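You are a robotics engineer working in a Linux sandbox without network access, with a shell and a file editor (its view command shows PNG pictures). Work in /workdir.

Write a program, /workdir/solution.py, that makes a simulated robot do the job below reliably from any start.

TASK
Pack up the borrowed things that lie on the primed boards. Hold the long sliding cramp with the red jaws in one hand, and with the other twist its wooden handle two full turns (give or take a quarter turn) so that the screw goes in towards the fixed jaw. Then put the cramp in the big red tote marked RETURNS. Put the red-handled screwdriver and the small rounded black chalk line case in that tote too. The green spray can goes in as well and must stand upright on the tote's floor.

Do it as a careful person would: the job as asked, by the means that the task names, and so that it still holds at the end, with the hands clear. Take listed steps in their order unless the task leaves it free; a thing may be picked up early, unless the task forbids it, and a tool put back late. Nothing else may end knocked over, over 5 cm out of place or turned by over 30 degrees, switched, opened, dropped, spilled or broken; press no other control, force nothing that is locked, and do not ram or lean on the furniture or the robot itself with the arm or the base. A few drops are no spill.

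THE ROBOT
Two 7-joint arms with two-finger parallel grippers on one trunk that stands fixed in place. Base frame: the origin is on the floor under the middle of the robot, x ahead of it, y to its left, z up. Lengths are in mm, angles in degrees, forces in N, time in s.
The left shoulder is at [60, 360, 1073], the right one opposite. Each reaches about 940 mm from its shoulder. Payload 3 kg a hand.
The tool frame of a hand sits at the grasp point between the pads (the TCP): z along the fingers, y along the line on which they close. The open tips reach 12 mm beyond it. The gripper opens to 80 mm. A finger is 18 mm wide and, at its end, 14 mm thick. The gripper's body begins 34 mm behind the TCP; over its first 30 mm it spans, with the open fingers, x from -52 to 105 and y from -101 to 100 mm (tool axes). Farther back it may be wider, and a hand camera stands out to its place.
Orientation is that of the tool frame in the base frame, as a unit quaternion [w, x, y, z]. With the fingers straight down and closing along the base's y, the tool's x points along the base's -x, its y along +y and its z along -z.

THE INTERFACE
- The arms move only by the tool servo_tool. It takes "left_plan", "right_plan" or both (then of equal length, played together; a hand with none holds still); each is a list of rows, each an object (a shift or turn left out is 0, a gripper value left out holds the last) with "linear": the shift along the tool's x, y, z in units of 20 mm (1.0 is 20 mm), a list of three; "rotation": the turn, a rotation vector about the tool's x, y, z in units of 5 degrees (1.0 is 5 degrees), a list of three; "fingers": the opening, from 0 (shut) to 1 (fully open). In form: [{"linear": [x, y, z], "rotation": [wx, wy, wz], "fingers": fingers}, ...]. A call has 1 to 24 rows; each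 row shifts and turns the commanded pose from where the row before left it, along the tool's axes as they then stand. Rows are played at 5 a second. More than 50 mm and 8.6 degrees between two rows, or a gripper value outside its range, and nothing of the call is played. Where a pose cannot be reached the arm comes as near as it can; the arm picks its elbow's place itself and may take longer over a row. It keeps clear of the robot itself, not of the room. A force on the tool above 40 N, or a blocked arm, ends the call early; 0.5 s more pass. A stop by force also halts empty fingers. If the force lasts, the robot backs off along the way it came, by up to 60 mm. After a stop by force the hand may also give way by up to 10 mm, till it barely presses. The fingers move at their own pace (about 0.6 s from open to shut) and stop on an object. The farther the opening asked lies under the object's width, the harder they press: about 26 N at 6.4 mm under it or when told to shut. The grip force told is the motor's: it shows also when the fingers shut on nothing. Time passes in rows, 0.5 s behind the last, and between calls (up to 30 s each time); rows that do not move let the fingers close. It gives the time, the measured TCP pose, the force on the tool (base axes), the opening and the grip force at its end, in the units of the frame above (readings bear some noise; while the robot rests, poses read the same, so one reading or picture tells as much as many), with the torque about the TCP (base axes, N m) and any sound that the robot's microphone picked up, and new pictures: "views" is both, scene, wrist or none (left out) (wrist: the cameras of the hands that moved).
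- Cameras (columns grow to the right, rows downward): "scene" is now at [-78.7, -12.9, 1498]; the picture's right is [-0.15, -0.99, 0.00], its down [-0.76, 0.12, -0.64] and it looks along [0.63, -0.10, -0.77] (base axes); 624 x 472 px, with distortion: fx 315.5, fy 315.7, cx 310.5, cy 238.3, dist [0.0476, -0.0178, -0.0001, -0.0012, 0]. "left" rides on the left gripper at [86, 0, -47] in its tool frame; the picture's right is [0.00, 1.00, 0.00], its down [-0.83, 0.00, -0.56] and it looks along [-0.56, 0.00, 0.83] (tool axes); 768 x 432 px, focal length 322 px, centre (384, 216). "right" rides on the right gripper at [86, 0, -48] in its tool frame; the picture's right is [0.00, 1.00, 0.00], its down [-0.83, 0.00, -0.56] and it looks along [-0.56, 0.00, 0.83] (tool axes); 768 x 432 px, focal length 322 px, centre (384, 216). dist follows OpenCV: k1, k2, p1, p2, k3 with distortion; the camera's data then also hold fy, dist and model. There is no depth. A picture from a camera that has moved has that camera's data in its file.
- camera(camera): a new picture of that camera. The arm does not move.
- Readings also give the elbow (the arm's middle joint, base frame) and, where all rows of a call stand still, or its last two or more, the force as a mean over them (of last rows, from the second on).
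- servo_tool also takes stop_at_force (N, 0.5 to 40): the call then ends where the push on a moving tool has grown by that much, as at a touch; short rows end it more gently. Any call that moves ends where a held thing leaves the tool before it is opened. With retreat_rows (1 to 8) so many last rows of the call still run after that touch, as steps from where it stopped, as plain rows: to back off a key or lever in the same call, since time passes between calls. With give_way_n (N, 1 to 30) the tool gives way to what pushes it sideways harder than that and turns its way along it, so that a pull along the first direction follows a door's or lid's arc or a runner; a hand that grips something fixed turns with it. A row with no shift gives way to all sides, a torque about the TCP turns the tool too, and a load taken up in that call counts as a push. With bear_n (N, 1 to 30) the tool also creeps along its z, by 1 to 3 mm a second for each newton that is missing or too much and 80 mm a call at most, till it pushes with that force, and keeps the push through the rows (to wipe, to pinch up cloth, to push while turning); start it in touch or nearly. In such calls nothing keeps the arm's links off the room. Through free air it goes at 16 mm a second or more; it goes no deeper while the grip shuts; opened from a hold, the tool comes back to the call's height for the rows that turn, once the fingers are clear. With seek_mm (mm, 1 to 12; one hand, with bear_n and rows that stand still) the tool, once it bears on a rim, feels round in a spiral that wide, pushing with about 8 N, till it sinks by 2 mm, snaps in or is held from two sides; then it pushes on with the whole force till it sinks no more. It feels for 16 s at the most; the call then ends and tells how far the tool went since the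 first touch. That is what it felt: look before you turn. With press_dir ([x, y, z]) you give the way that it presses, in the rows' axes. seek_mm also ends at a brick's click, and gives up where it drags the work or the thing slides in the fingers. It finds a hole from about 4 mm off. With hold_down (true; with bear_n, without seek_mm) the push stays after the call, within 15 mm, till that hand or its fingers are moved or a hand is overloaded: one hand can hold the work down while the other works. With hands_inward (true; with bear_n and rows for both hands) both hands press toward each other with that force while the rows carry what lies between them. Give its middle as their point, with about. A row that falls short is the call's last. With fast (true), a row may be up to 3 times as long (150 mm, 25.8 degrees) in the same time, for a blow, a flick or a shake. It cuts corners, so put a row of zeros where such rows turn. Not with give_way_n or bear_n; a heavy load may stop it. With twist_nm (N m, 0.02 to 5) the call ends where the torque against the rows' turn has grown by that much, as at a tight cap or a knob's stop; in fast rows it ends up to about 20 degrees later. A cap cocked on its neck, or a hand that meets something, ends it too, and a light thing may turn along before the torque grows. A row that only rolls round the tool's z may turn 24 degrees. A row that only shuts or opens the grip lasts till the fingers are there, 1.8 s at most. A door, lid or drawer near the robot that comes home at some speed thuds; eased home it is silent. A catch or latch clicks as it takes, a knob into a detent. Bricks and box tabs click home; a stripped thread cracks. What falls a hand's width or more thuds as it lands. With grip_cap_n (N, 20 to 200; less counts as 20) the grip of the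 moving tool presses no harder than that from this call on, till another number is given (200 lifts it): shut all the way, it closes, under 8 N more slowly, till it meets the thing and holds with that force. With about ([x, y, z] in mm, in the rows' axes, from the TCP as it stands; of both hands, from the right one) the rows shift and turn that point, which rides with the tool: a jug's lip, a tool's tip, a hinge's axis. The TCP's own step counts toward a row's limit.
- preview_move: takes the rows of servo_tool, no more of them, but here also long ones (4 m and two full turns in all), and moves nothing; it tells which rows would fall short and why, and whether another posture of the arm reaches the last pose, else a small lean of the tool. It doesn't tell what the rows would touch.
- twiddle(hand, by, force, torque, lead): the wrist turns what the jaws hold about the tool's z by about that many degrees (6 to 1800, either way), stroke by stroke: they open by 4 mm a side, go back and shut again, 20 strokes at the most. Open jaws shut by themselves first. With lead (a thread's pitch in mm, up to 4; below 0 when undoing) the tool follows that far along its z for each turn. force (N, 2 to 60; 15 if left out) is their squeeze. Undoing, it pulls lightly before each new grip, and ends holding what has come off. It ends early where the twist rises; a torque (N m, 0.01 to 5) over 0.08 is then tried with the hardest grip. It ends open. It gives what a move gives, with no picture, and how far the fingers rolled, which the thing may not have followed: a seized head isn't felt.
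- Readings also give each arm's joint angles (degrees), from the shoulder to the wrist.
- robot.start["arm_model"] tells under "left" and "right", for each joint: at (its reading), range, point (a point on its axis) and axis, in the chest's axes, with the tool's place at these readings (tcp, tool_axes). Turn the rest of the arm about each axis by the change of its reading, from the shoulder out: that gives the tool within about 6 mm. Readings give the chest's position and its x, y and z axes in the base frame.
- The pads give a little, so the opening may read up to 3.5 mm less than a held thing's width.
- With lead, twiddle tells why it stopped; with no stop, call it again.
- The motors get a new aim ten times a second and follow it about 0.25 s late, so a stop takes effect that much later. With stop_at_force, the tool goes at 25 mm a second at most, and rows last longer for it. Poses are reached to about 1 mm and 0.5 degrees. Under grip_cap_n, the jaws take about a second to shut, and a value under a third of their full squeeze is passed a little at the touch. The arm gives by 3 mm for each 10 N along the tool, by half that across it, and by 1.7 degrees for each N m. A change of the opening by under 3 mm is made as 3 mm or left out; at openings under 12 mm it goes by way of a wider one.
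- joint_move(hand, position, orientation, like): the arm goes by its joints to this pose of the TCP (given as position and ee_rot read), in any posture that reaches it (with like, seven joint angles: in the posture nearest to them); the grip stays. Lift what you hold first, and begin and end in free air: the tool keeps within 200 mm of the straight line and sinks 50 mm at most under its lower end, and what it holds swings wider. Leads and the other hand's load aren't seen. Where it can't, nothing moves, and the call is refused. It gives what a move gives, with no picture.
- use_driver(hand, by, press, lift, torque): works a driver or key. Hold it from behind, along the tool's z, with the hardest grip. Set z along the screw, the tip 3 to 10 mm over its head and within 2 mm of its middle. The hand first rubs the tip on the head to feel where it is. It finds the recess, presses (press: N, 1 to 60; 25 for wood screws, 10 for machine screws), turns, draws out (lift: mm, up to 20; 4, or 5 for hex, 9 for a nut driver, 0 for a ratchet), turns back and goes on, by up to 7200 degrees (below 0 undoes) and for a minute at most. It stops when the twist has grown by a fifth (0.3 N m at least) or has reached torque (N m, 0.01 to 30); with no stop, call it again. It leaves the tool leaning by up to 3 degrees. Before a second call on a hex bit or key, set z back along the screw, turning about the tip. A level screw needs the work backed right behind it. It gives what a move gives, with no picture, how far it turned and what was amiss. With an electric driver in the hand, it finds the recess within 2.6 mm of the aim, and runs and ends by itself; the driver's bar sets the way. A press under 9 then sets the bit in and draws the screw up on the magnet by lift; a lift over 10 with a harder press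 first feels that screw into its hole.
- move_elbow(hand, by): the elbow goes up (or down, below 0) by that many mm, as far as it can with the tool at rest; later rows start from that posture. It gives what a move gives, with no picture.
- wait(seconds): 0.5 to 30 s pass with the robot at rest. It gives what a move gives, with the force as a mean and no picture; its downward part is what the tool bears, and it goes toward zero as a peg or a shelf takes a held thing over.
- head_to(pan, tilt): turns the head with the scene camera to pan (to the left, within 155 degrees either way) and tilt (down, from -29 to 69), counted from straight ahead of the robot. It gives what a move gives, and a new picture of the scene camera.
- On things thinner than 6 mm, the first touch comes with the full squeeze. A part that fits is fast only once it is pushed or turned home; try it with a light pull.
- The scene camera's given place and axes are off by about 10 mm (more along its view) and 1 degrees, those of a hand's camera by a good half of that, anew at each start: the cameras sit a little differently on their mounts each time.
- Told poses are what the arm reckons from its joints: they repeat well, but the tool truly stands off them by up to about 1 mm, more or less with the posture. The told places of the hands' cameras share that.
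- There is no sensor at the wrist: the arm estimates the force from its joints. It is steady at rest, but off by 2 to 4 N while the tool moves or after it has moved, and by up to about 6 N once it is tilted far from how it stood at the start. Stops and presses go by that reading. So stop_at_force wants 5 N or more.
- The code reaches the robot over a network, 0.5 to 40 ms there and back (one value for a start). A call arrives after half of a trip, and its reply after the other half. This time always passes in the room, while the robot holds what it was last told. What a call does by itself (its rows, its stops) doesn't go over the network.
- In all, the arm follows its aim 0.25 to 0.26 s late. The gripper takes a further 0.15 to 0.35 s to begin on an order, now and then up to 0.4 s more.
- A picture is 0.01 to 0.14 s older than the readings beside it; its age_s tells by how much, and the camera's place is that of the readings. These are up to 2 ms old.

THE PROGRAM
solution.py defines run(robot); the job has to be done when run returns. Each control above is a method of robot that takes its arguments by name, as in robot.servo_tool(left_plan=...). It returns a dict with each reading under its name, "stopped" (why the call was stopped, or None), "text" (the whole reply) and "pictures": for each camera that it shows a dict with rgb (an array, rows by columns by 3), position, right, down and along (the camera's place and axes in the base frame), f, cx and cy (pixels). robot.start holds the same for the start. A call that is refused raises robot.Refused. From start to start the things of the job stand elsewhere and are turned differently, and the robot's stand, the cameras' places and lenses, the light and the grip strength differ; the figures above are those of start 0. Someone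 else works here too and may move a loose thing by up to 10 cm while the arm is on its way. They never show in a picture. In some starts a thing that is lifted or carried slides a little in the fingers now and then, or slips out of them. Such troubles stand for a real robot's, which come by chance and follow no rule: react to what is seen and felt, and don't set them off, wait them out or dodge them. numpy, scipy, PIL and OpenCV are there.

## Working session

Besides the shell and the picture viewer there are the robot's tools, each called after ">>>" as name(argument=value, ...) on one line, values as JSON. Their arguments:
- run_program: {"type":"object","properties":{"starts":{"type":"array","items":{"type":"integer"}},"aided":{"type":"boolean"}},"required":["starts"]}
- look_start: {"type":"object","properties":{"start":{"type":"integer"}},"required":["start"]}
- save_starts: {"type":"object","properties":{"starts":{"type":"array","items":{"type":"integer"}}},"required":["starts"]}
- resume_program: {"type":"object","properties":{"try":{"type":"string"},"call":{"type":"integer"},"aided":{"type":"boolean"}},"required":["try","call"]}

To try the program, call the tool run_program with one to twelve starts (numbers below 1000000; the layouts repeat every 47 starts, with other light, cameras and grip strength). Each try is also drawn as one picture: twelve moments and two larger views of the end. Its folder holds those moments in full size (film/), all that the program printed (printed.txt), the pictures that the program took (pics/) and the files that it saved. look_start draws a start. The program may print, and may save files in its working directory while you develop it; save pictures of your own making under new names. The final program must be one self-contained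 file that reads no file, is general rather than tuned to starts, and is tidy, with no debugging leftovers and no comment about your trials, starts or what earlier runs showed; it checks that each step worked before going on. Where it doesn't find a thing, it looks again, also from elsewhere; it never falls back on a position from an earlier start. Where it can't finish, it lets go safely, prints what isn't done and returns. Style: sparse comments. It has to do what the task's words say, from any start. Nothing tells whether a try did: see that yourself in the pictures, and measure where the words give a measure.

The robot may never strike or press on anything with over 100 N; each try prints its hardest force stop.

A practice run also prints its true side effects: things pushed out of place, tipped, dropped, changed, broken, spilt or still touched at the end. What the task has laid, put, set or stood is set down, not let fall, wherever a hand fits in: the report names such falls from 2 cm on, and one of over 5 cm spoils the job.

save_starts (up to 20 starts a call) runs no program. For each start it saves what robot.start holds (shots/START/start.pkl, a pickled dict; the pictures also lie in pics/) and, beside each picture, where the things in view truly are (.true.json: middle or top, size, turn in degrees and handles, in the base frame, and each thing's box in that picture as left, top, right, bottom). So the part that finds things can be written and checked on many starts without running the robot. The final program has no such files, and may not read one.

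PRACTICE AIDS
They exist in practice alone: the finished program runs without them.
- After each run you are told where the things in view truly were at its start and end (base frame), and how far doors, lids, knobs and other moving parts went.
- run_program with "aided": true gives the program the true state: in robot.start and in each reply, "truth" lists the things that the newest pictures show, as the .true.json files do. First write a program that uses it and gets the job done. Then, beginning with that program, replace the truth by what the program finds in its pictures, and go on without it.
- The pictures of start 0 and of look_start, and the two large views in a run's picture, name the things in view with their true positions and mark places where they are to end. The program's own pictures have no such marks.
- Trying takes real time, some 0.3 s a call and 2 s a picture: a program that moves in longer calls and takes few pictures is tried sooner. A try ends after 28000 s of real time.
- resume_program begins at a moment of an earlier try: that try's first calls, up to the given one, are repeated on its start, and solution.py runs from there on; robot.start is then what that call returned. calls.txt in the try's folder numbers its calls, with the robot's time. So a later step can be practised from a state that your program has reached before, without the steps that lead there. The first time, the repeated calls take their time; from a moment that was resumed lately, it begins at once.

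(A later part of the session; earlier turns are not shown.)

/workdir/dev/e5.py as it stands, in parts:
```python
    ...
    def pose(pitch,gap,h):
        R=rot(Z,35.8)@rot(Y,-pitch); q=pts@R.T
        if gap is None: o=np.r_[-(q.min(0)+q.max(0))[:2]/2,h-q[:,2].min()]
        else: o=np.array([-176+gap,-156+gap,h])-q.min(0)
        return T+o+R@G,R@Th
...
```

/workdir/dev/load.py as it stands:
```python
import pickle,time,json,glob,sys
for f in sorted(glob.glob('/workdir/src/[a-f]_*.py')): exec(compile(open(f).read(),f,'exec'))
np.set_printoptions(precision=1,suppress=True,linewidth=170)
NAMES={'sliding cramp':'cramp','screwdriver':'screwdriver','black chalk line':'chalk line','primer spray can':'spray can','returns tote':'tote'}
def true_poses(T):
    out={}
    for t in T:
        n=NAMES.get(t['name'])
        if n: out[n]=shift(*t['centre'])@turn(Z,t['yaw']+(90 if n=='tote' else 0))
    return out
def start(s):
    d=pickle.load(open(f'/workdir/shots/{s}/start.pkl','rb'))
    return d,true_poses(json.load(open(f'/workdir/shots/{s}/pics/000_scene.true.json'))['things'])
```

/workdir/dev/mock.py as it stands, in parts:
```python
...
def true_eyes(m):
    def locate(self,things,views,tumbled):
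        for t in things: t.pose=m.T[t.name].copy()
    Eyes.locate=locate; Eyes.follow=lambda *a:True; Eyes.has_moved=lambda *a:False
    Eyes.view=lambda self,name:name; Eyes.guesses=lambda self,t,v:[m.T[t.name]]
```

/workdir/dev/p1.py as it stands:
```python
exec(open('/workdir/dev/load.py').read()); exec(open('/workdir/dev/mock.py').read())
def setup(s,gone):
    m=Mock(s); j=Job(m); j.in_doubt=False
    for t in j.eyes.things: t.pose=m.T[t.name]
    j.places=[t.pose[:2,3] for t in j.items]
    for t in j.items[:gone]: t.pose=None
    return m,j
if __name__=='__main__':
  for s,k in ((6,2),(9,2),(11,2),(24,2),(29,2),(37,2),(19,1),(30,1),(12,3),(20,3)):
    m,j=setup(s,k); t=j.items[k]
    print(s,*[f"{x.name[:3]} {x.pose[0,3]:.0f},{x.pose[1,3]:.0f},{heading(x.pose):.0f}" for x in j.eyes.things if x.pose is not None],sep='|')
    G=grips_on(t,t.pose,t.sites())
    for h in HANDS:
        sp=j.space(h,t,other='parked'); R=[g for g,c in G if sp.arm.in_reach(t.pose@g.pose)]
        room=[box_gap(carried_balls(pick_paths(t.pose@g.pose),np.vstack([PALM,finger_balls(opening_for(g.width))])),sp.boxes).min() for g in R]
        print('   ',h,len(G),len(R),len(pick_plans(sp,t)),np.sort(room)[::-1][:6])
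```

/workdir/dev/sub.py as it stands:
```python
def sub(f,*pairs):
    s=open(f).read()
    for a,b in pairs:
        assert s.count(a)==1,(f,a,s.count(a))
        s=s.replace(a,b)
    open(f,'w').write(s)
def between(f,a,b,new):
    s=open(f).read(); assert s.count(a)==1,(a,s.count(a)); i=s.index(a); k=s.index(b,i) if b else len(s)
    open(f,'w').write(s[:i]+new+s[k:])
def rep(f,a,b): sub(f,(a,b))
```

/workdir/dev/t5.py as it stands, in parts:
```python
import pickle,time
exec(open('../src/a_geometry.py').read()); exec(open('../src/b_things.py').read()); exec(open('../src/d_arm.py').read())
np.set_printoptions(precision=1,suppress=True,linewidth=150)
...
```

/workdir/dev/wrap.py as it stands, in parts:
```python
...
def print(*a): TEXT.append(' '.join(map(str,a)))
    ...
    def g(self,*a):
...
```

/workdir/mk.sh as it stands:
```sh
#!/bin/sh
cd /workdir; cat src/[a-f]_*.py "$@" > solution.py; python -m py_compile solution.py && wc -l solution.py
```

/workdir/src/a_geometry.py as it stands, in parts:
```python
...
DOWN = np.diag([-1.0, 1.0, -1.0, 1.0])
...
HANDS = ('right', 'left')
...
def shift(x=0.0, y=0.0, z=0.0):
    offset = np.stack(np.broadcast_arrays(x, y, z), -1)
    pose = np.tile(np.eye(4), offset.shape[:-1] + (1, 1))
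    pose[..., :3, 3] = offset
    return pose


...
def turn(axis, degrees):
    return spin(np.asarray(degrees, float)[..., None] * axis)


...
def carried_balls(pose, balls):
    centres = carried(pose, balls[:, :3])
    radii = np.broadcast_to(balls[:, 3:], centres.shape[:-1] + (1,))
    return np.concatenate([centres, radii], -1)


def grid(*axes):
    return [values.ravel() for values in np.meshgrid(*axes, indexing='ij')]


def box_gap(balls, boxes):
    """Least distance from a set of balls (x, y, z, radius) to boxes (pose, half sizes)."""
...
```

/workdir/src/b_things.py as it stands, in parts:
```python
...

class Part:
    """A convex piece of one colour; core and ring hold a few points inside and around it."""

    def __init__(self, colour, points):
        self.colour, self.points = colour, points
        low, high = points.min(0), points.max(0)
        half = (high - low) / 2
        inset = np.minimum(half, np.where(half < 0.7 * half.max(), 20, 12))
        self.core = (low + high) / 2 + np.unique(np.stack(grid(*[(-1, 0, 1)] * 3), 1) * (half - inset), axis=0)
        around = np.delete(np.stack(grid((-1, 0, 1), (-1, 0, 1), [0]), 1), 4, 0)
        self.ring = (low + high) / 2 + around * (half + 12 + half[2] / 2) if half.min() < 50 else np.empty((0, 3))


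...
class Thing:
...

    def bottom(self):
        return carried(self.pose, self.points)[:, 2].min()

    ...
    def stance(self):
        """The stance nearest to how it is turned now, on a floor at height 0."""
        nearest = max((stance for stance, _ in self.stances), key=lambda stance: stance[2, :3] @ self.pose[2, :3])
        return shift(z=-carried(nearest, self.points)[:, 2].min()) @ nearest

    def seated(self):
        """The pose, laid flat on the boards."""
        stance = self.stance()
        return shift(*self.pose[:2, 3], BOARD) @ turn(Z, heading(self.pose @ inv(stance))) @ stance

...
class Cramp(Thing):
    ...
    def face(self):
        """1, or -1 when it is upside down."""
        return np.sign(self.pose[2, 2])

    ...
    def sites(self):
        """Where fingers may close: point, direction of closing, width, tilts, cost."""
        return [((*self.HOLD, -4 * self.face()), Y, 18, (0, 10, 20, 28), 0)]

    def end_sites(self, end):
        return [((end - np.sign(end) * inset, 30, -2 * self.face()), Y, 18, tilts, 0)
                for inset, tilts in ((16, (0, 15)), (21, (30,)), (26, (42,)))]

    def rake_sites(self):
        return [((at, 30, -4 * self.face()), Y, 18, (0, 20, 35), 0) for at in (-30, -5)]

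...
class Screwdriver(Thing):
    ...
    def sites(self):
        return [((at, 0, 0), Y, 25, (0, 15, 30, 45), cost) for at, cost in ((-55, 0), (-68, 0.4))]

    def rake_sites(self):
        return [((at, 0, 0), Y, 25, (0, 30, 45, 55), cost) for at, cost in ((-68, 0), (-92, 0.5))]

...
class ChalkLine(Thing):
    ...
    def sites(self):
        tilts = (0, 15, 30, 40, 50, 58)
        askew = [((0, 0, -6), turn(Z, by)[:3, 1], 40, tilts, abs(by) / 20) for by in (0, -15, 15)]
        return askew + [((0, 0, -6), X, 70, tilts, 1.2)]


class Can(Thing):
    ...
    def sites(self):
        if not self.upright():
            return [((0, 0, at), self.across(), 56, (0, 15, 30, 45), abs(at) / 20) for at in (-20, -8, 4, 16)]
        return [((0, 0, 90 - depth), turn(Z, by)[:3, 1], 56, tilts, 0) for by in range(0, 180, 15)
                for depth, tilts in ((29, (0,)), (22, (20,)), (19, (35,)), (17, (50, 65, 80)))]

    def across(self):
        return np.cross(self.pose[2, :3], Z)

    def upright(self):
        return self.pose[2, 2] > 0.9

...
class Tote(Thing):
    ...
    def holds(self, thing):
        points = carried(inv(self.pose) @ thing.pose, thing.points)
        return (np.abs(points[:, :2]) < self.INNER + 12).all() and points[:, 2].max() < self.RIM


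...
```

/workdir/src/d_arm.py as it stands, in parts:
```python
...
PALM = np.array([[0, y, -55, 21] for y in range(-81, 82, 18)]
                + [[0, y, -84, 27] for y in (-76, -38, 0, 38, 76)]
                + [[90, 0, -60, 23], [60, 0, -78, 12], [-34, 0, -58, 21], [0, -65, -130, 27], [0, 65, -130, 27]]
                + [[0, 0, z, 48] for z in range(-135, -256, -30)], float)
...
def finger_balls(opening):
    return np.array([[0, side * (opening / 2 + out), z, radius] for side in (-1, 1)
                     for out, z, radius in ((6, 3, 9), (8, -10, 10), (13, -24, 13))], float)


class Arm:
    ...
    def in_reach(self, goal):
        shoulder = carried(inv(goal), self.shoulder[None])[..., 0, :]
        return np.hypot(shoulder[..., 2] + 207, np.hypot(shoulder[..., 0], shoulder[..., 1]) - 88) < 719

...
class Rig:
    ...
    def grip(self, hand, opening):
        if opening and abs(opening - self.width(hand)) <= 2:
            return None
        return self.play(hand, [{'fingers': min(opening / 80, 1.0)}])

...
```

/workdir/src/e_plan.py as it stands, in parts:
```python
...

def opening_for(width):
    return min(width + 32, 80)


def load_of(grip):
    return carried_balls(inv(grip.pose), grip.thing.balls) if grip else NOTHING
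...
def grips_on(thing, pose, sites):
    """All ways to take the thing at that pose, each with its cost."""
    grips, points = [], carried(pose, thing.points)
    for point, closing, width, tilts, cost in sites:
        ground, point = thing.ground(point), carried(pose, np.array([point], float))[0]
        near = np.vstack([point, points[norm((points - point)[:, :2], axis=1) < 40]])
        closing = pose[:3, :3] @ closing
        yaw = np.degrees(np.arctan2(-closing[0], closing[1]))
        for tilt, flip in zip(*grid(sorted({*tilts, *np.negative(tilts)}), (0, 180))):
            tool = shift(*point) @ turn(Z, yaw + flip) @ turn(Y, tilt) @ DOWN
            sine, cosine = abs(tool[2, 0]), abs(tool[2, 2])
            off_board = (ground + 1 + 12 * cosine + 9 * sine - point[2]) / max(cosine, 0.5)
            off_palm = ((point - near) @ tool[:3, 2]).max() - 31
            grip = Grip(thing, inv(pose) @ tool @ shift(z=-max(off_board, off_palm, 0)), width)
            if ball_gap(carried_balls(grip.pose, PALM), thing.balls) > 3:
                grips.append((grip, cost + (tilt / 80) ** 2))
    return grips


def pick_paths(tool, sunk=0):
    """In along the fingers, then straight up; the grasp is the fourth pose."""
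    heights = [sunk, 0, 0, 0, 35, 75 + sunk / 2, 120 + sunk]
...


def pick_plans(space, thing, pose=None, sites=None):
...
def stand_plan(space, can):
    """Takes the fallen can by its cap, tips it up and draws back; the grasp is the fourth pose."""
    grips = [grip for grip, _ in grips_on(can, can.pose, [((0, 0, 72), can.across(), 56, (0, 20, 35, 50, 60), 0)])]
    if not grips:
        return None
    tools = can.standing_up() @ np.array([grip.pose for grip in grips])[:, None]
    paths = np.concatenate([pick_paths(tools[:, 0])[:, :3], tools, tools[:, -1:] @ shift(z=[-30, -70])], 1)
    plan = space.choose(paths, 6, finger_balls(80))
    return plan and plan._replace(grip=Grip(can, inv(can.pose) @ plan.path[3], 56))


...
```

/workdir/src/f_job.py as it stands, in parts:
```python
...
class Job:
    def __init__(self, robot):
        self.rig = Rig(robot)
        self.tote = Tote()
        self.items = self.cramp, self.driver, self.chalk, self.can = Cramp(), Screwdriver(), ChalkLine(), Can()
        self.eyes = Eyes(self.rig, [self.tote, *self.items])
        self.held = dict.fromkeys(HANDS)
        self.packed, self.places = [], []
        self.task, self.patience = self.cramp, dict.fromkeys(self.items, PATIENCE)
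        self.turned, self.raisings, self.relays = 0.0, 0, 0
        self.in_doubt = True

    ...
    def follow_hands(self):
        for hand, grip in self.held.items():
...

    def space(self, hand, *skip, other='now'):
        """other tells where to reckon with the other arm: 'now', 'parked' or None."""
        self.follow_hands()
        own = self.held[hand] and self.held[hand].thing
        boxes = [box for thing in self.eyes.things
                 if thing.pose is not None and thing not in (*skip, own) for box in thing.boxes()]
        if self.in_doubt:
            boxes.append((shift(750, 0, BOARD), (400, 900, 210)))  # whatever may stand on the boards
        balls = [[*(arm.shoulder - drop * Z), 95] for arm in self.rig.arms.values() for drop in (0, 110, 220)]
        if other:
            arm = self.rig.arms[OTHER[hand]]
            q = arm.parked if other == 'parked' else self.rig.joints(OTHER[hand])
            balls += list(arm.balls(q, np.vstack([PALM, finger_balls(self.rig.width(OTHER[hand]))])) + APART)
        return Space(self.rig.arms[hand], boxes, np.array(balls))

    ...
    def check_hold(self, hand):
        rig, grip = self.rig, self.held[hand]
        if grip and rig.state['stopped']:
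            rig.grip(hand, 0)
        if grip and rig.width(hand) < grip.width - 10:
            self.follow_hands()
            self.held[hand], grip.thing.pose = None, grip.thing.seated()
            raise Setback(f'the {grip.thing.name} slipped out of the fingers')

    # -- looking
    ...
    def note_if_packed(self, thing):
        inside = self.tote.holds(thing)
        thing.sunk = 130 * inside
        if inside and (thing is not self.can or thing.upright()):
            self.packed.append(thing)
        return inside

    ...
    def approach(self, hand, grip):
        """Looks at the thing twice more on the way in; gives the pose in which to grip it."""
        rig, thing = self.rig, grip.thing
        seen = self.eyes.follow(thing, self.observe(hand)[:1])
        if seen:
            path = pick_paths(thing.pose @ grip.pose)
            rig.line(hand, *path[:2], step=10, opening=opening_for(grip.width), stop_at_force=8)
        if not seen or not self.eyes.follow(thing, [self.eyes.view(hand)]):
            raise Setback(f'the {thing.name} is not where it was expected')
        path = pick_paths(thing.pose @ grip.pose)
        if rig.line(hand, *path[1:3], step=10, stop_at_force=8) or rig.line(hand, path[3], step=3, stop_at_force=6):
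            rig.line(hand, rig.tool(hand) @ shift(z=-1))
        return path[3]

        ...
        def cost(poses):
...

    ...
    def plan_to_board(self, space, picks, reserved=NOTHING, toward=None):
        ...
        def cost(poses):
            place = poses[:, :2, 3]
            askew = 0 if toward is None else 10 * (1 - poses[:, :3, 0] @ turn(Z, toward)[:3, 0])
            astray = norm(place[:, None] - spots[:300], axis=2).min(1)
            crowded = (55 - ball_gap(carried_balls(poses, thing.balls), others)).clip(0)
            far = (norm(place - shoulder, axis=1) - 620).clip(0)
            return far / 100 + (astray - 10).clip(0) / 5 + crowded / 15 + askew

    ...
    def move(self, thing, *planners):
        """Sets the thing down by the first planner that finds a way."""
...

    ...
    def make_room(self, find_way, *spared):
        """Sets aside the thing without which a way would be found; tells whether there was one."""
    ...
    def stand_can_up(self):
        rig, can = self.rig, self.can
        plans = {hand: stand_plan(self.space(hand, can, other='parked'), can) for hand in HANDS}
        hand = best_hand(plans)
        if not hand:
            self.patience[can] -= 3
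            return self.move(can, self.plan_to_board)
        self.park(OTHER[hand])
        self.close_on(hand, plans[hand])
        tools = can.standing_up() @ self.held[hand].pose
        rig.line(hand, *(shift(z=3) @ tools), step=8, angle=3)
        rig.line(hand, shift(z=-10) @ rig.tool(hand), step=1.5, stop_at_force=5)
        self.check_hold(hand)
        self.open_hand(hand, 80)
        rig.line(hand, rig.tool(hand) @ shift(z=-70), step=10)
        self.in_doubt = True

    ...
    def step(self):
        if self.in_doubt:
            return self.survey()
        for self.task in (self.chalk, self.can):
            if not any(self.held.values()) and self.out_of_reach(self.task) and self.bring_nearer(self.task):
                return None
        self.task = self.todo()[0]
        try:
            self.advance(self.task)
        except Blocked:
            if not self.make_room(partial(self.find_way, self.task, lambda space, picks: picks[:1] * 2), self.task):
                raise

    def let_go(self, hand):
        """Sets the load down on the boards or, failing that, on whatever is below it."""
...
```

```bash
cd /workdir; cat runs/026_start111/log.txt | cut -c1-150; cat > /tmp/q.py <<'EOF'
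exec(open('/workdir/dev/p1.py').read().split("if __name__")[0])
m,j=setup(17,0); true_eyes(m)
L=pickle.load(open('runs/026_start111/log.pkl','rb'))[1]
for t in j.eyes.things: t.pose=L[-1]['poses'][t.name]
c=j.can; print(c.pose)
G=grips_on(c,c.pose,c.sites()); print(len(G),[f"{np.degrees(np.arccos(-(c.pose@g.pose)[2,2])):.0f}" for g,_ in G])
for h in HANDS:
    sp=j.space(h,c,other='parked'); R=[g for g,_ in G if sp.arm.in_reach(c.pose@g.pose)]
    print(h,len(R),[round(box_gap(carried_balls(pick_paths(c.pose@g.pose),np.vstack([PALM,finger_balls(80)])),sp.boxes).min()) for g in R],len(pick_plans(sp,c)),bool(stand_plan(sp,c)))
EOF
python /tmp/q.py
```

```text
576 survey [1 -0 -0] [-1 1 4]t90
576 rake
576 make_room
Setback: there is no way to move the screwdriver.
606 survey [1 -0 -0] [0 2 4]t90
606 rake
606 make_room
Setback: there is no way to move the screwdriver.
636 survey [0 -0 -0] [-0 1 1]t90
636 rake
636 make_room
Setback: there is no way to move the screwdriver.
Not done: the spray can is not packed as asked.
636 end; real 215 cpu 14
[[  0.    0.9  -0.4 836. ]
 [  0.1  -0.4  -0.9  94.1]
 [ -1.   -0.   -0.1 843.2]
 [  0.    0.    0.    1. ]]
15 ['0', '0', '15', '15', '15', '0', '0', '15', '15', '0', '0', '15', '15', '0', '15']
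right 0 [] 0 False
left 0 [] 0 False
```

```bash
cd /workdir; cat > /tmp/ed.py <<'EOF'
exec(open('/workdir/dev/sub.py').read())
rep('src/b_things.py','''class Part:
''','''# Where fingers may close. The hand may tilt about the line of closing, or lean along it.
Site = namedtuple('Site', 'point closing width tilts cost leans', defaults=(0, (0,)))


class Part:
''')
rep('src/b_things.py','''        """Where fingers may close: point, direction of closing, width, tilts, cost."""
        return [((*self.HOLD, -4 * self.face()), Y, 18, (0, 10, 20, 28), 0)]''','''        return [Site((*self.HOLD, -4 * self.face()), Y, 18, (0, 10, 20, 28))]''')
rep('src/b_things.py','''[((end - np.sign(end) * inset, 30, -2 * self.face()), Y, 18, tilts, 0)''','''[Site((end - np.sign(end) * inset, 30, -2 * self.face()), Y, 18, tilts)''')
rep('src/b_things.py','''[((at, 30, -4 * self.face()), Y, 18, (0, 20, 35), 0) for''','''[Site((at, 30, -4 * self.face()), Y, 18, (0, 20, 35)) for''')
rep('src/b_things.py','''[((at, 0, 0), Y, 25, (0, 15, 30, 45), cost)''','''[Site((at, 0, 0), Y, 25, (0, 15, 30, 45), cost)''')
rep('src/b_things.py','''[((at, 0, 0), Y, 25, (0, 30, 45, 55), cost)''','''[Site((at, 0, 0), Y, 25, (0, 30, 45, 55), cost)''')
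rep('src/b_things.py','''askew = [((0, 0, -6)''','''askew = [Site((0, 0, -6)''')
rep('src/b_things.py','''askew + [((0, 0, -6)''','''askew + [Site((0, 0, -6)''')
rep('src/b_things.py','''[((0, 0, at), self.across(), 56, (0, 15, 30, 45), abs(at) / 20) for at in (-20, -8, 4, 16)]''','''[Site((0, 0, at), self.across(), 56, tilts, abs(at) / 30, (0, -12, 12, -23, 23))
                    for at, tilts in ((-50, (30,)), (-20, (0, 15)), (0, (0, 15)), (20, (0, 15)), (50, (30,)))]''')
rep('src/b_things.py','''[((0, 0, 90 - depth), turn(Z, by)[:3, 1], 56, tilts, 0) for''','''[Site((0, 0, 90 - depth), turn(Z, by)[:3, 1], 56, tilts) for''')
rep('src/e_plan.py','''    for point, closing, width, tilts, cost in sites:''','''    for point, closing, width, tilts, cost, leans in sites:''')
between('src/e_plan.py','        for tilt, flip in zip(','            off_palm =','''        for tilt, lean, flip in zip(*grid(sorted({*tilts, *np.negative(tilts)}), leans, (0, 180))):
            tool = shift(*point) @ turn(Z, yaw + flip) @ turn(X, lean) @ turn(Y, tilt) @ DOWN
            slants = np.abs(tool[2, :3])
            off_board = (ground + 1 + slants @ (9, 54, 12) - point[2]) / max(slants[2], 0.5)
''')
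rep('src/e_plan.py','cost + (tilt / 80) ** 2','cost + (tilt / 80) ** 2 + (lean / 25) ** 2')
rep('src/e_plan.py','[((0, 0, 72), can.across(), 56, (0, 20, 35, 50, 60), 0)]','[Site((0, 0, 72), can.across(), 56, (0, 20, 35, 50, 60))]')
EOF
python /tmp/ed.py; export OMP_NUM_THREADS=1 OPENBLAS_NUM_THREADS=1; python /tmp/q.py | tail -2; cat > /tmp/q2.py <<'EOF'
exec(open('/workdir/dev/p1.py').read().split("if __name__")[0])
for s in (17,11):
  m,j=setup(s,3); c=j.can; ty=j.tote.pose[1,3]; print('tote',j.tote.pose[:2,3])
  for x,dy in ((420,380),(550,300),(550,420),(700,300),(700,420),(850,300),(850,420),(930,380)):
    row=[]
    for hd in range(0,360,30):
        c.pose=shift(x,ty+dy,840)@turn(Z,hd)@turn(Y,90); w=''
        for h in HANDS:
            sp=j.space(h,c,other='parked'); w+=h[0].upper() if stand_plan(sp,c) else h[0] if pick_plans(sp,c) else '.'
        row.append(w)
    print(x,round(ty+dy),*row,flush=True)
EOF
python /tmp/q2.py & cat > /tmp/q3.py <<'EOF'
exec(open('/workdir/dev/p1.py').read().split("if __name__")[0])
for run in sorted(glob.glob('runs/02[25]_start*/log.pkl')):
    m,j=setup(17,0); true_eyes(m)
    L=pickle.load(open(run,'rb'))[1]
    for t in j.eyes.things: t.pose=L[-1]['poses'][t.name]
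    j.can.pose=None; d=j.driver; d.sunk=130; out=[]
    for extra in (32,20,14):
        opening_for=lambda w:min(w+extra,80)
        out.append(''.join(h[0] if pick_plans(j.space(h,d,other='parked'),d) else '.' for h in HANDS))
    print('  drv',run[5:-8],*out,flush=True); del L
EOF
python /tmp/q3.py > /tmp/a.txt; wait; cat /tmp/a.txt
```

```text
right 8 [-14, 7, -39, -48, -49, -39, -48, -49] 0 False
left 28 [121, 122, 88, 95, 10, 64, 14, 68, 31, 44, -26, -25, -8, 46, -4, 49, 12, 26, -14, -14, -25, -23, -6, 7, -48, -49, -48, -49] 13 False
tote [ 730. -160.]
420 220 Rl RL rL RL rl RL rl rL rL rL rl rl
550 140 RL rL rL rl rl Rl rL rL rL rL rl rl
550 260 rL rL rL rL rL rl rl rL rL rL rL Rl
700 140 rL rl rl rl rl rl rl rl rL rl rl rl
700 260 rl rL rL rL rL rl rl rL rL rL rL rL
850 140 .l rl .l .l .l .l .l rl .l .l .l .l
850 260 .l .l .l .l .l .l .l .l .l .l .l .l
930 220 .l .l .l .l .l .l .l .l .l .l .l .l
tote [ 680. -310.]
420 70 RL RL rL RL Rl Rl RL RL rL rL Rl Rl
550 -10 RL rL rL rl Rl Rl RL rL rL rL rl Rl
550 110 RL rL rL rL Rl Rl rL rL rL rL RL Rl
700 -10 rL rl rl rl Rl rl rl rl rL rL Rl Rl
700 110 rL rL rL rL rl rl rl rl rL rL rL rl
850 -10 rl rl rl rl rl rl rl rl rl rl rl rl
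850 110 rl rl rl rl .l rl rl rl rl rl .l rl
930 70 .l .l .. .. .l .l .l .l .. .. .l .l
  drv 022_start103 r. r. r.
  drv 022_start107 .. .. ..
  drv 022_start111 r. r. r.
  drv 022_start113 r. r. r.
  drv 022_start47 .. .. ..
  drv 022_start72 .. .. ..
  drv 022_start75 .. .. ..
  drv 022_start77 .. .. ..
  drv 022_start84 r. r. r.
  drv 022_start95 r. r. r.
  drv 022_start97 r. r. r.
  drv 022_start99 .. r. r.
  drv 025_start111 .. .. ..
  drv 025_start47 .. r. r.
  drv 025_start58 .. r. r.
  drv 025_start59 r. r. r.
  drv 025_start67 r. r. r.
  drv 025_start99 r. r. r.
```

```bash
cd /workdir; cat > /tmp/ed.py <<'EOF'
exec(open('/workdir/dev/sub.py').read())
rep('src/e_plan.py','''def opening_for(width):
    return min(width + 32, 80)


''','')
rep('src/b_things.py','''    def bottom(self):''','''    def opening(self, width):
        """How far the fingers open to take it where it is that wide."""
        return min(width + (18 if self.sunk else 32), 80)

    def bottom(self):''')
rep('src/e_plan.py','opening_for(width)','thing.opening(width)')
s=open('src/f_job.py').read().replace('opening_for(grip.width)','thing.opening(grip.width)'); open('src/f_job.py','w').write(s)
rep('src/f_job.py','''10 * (1 - poses[:, :3, 0] @ turn(Z, toward)[:3, 0])''','''10 * (1 - (turn(Z, -toward) @ poses @ inv(thing.stance()))[:, 0, 0])''')
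rep('src/f_job.py','''            return self.move(can, self.plan_to_board)
''','''            return self.move(can, partial(self.plan_to_board, toward=-90))
''')
rep('src/f_job.py','''        self.packed, self.places = [], []
''','''        self.packed, self.fallen, self.places = [], set(), []
''')
rep('src/f_job.py','''            self.held[hand], grip.thing.pose = None, grip.thing.seated()
''','''            self.held[hand], grip.thing.pose = None, grip.thing.seated()
            self.fallen.add(grip.thing)
''')
rep('src/f_job.py','''        inside = self.tote.holds(thing)
        thing.sunk = 130 * inside
        if inside and (thing is not self.can or thing.upright()):
''','''        """Tells whether it is in the tote. What has fallen in there is still to be set down properly."""
        inside = self.tote.holds(thing)
        thing.sunk = 130 * inside
        if inside and thing not in self.fallen and (thing is not self.can or thing.upright()):
''')
rep('src/f_job.py','''        self.follow_hands()
        self.held[hand] = None
        self.rig.grip(hand, opening)
''','''        self.follow_hands()
        self.fallen.discard(self.held[hand].thing)
        self.held[hand] = None
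        self.rig.grip(hand, opening)
''')
rep('src/f_job.py','''        except Blocked:
            if not self.make_room(''','''        except Blocked:
            if self.task.sunk and self.task in self.fallen:
                self.fallen.remove(self.task)
                self.note_if_packed(self.task)
            elif not self.make_room(''')
EOF
python /tmp/ed.py; grep -n opening_for src/*; ./mk.sh; export OMP_NUM_THREADS=1 OPENBLAS_NUM_THREADS=1; python dev/m2.py 3:l0 3:l130 & python dev/m2.py 5:l100 17:l270; wait;  python dev/res.py 025_start111 541.2
```

```text
1736 solution.py
5:l100 L:cra0 R:cra10 R:scr15 (noskim [ -67   -7   43  -31  -60   44 -103]) L:cha40 (6:469+0) R:cha0 (8:211+280) STAND_CAN_UP L:spr27 (9:486+0) STAND_CAN_UP L:spr20 R:spr20 (7:114+313) [ 608. -135.]  40s 
3:l0 L:cra42 R:cra10 L:spr12 (8:334+0) R:scr15 (11:179+541) R:cha0 (10:78+331) STAND_CAN_UP R:spr12 (8:20+0) STAND_CAN_UP L:spr0 R:spr0 (5:107+286) [ 628. -133.]  44s 
3:l130 L:cra42 R:cra10 R:scr30 (7:339+0) R:scr0 (9:101+498) R:cha0 (9:85+316) STAND_CAN_UP L:spr27 (7:308+0) STAND_CAN_UP L:spr0 R:spr20 (5:0+281) [ 630. -131.]  73s 
17:l270 R:cra20 (7:118+0) L:cra30 R:cra10 L:scr30 (4:232+0) R:scr15 (10:70+519) L:cha15 (10:277+0) R:cha0 (9:0+466) STAND_CAN_UP L:spr0 L:spr20 (5:329+0) R:spr20 (5:0+346) [664. -80.]  81s 
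1809 solution.py
259 541.1 s servo_tool
```

>>> resume_program(try="025_start111", call=259, aided=true)

```text
start 111: the program ran to its end; ended at 781 s after 138 calls; force stops 0; side effects: none; picture: runs/027_start111/film.png
truly, at the start (base frame, mm): sliding cramp middle [418.0, 211.0, 823.0], turned -54.0 degrees; sliding cramp handle middle [471.0, 89.0, 823.0], turned to 0.0 degrees (shut 0.0, open 2880.0); returns tote middle [730.0, -160.0, 912.0], turned -90.0 degrees; screwdriver middle [642.0, 261.0, 825.0], turned -81.0 degrees; black chalk line middle [836.0, 97.0, 834.0], turned 150.0 degrees; primer spray can middle [785.0, 237.0, 902.0], turned -34.0 degrees; tote top [730.0, -160.0, 816.0], turned -90.0 degrees
truly, at the end (base frame, mm): sliding cramp middle [750.0, -161.0, 870.0], turned 36.0 degrees; sliding cramp handle middle [865.0, -113.0, 896.0], turned to 728.4 degrees (shut 0.0, open 2880.0); returns tote middle [732.0, -161.0, 912.0], turned -90.0 degrees; screwdriver middle [670.0, -247.0, 838.0], turned -152.0 degrees; black chalk line middle [627.0, -84.0, 838.0], turned -44.0 degrees; primer spray can middle [718.0, -65.0, 906.0], turned -95.0 degrees; tote top [732.0, -161.0, 816.0], turned -90.0 degrees
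truly, parts that move: sliding cramp handle turns from 0 (shut) to 2880 (open) degrees: 0 at the start, 0 to 728.4 on the way, 728.4 at the end; sliding cramp jaw slides from 0 (shut) to 205 (open) mm: 1.5 at the start, 1.5 to 1.8 on the way, 1.8 at the end; sliding cramp pad slides from 0 (shut) to 16 (open) mm: 4 at the start, 4 to 4 on the way, 4 at the end
0 setbacks
```

```bash
cd /workdir; cat runs/027_start111/log.txt | cut -c1-150
```

```text
576 survey [0 -0 0] [-2 2 4]t90
576 stand_can_up
576 pick left spray can 1.6 [0.2 -0.1 -1.0]
   #6 spray s1.0 m0.40 d[-2 -1 0 0 -0 1] e[-2 1 7]t90
   #7 spray s1.0 m0.32 d[-1 -1 -0 0 -0 0] e[-4 2 8]t90
596 put left 4.2 [560 172 840]
   #9 tote UNSEEN s0.0 m0.00 d[-0 0 0 0 -0 -0] e[0 -0 0]
   #9 spray s1.2 m0.71 d[-1 -1 2 0 0 -0] e[-2 -1 11]t83
   touch [562 174 850]
   #11 spray s1.2 m0.66 d[0 -1 0 0 3 -0] e[-3 -1 11]t90
   #12 spray s1.0 m0.52 d[5 3 -1 -3 2 1] e[1 0 5]t90
613 stand_can_up
625 pick right spray can 1.9 [-0.0 0.0 -1.0]
   #14 spray s0.8 m0.69 d[2 -1 2 0 -0 -1] e[-1 -2 3]t90
   #15 spray s0.8 m0.67 d[1 -0 0 0 -0 0] e[-1 -2 2]t90
641 put right 6.3 [451 200 840]
   #17 tote UNSEEN s0.0 m0.00 d[0 0 0 0 -0 -0] e[0 -0 0]
   #17 spray s1.4 m0.56 d[0 -1 -2 0 -1 1] e[0 1 3]t86
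   touch [451 197 843]
   #18 spray s1.0 m0.81 d[4 1 2 1 1 -1] e[0 -0 -2]t90
655 stand_can_up
661 pick left spray can 1.5 [0.0 0.6 -0.8]
   #20 spray s1.0 m0.87 d[-2 1 -1 0 0 1] e[2 0 0]t90
   #21 spray s1.0 m0.87 d[-0 0 -0 0 0 -1] e[2 0 0]t90
   touch [454 199 975]
721 survey [1 2 -0] [1 0 -1]
721 pick right spray can 1.7 [-0.5 0.3 -0.8]
   #28 spray s1.0 m1.00 d[-0 -1 0 0 0 -0] e[0 -1 -0]
   #29 spray s1.0 m1.00 d[0 0 0 -0 -0 -0] e[1 -1 0]
747 put right 6.3 [714 -63 977]
   #31 spray s1.4 m0.72 d[0 0 0 -0 1 -0] e[-1 0 0]
   touch [715 -64 978]
   #32 spray s1.0 m1.00 d[4 0 3 -1 -2 -0] e[1 -4 4]
781 end; real 809 cpu 38
```

View /workdir/runs/027_start111/film.png

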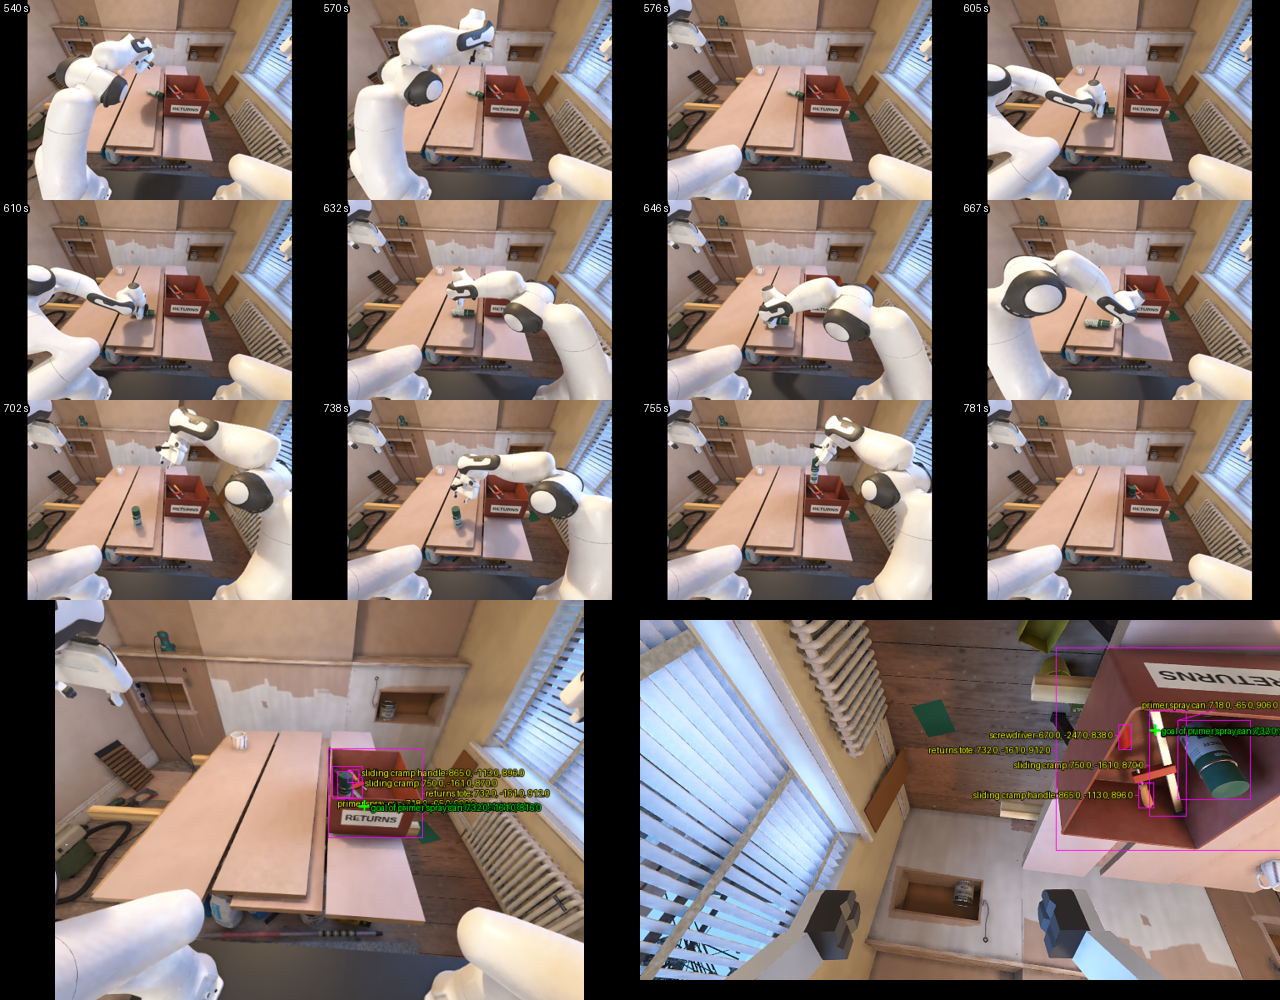

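```bash
cd /workdir; rm -rf src_bak5; cp -r src src_bak5; ./mk.sh dev/wrap.py
```

```text
1798 solution.py
```

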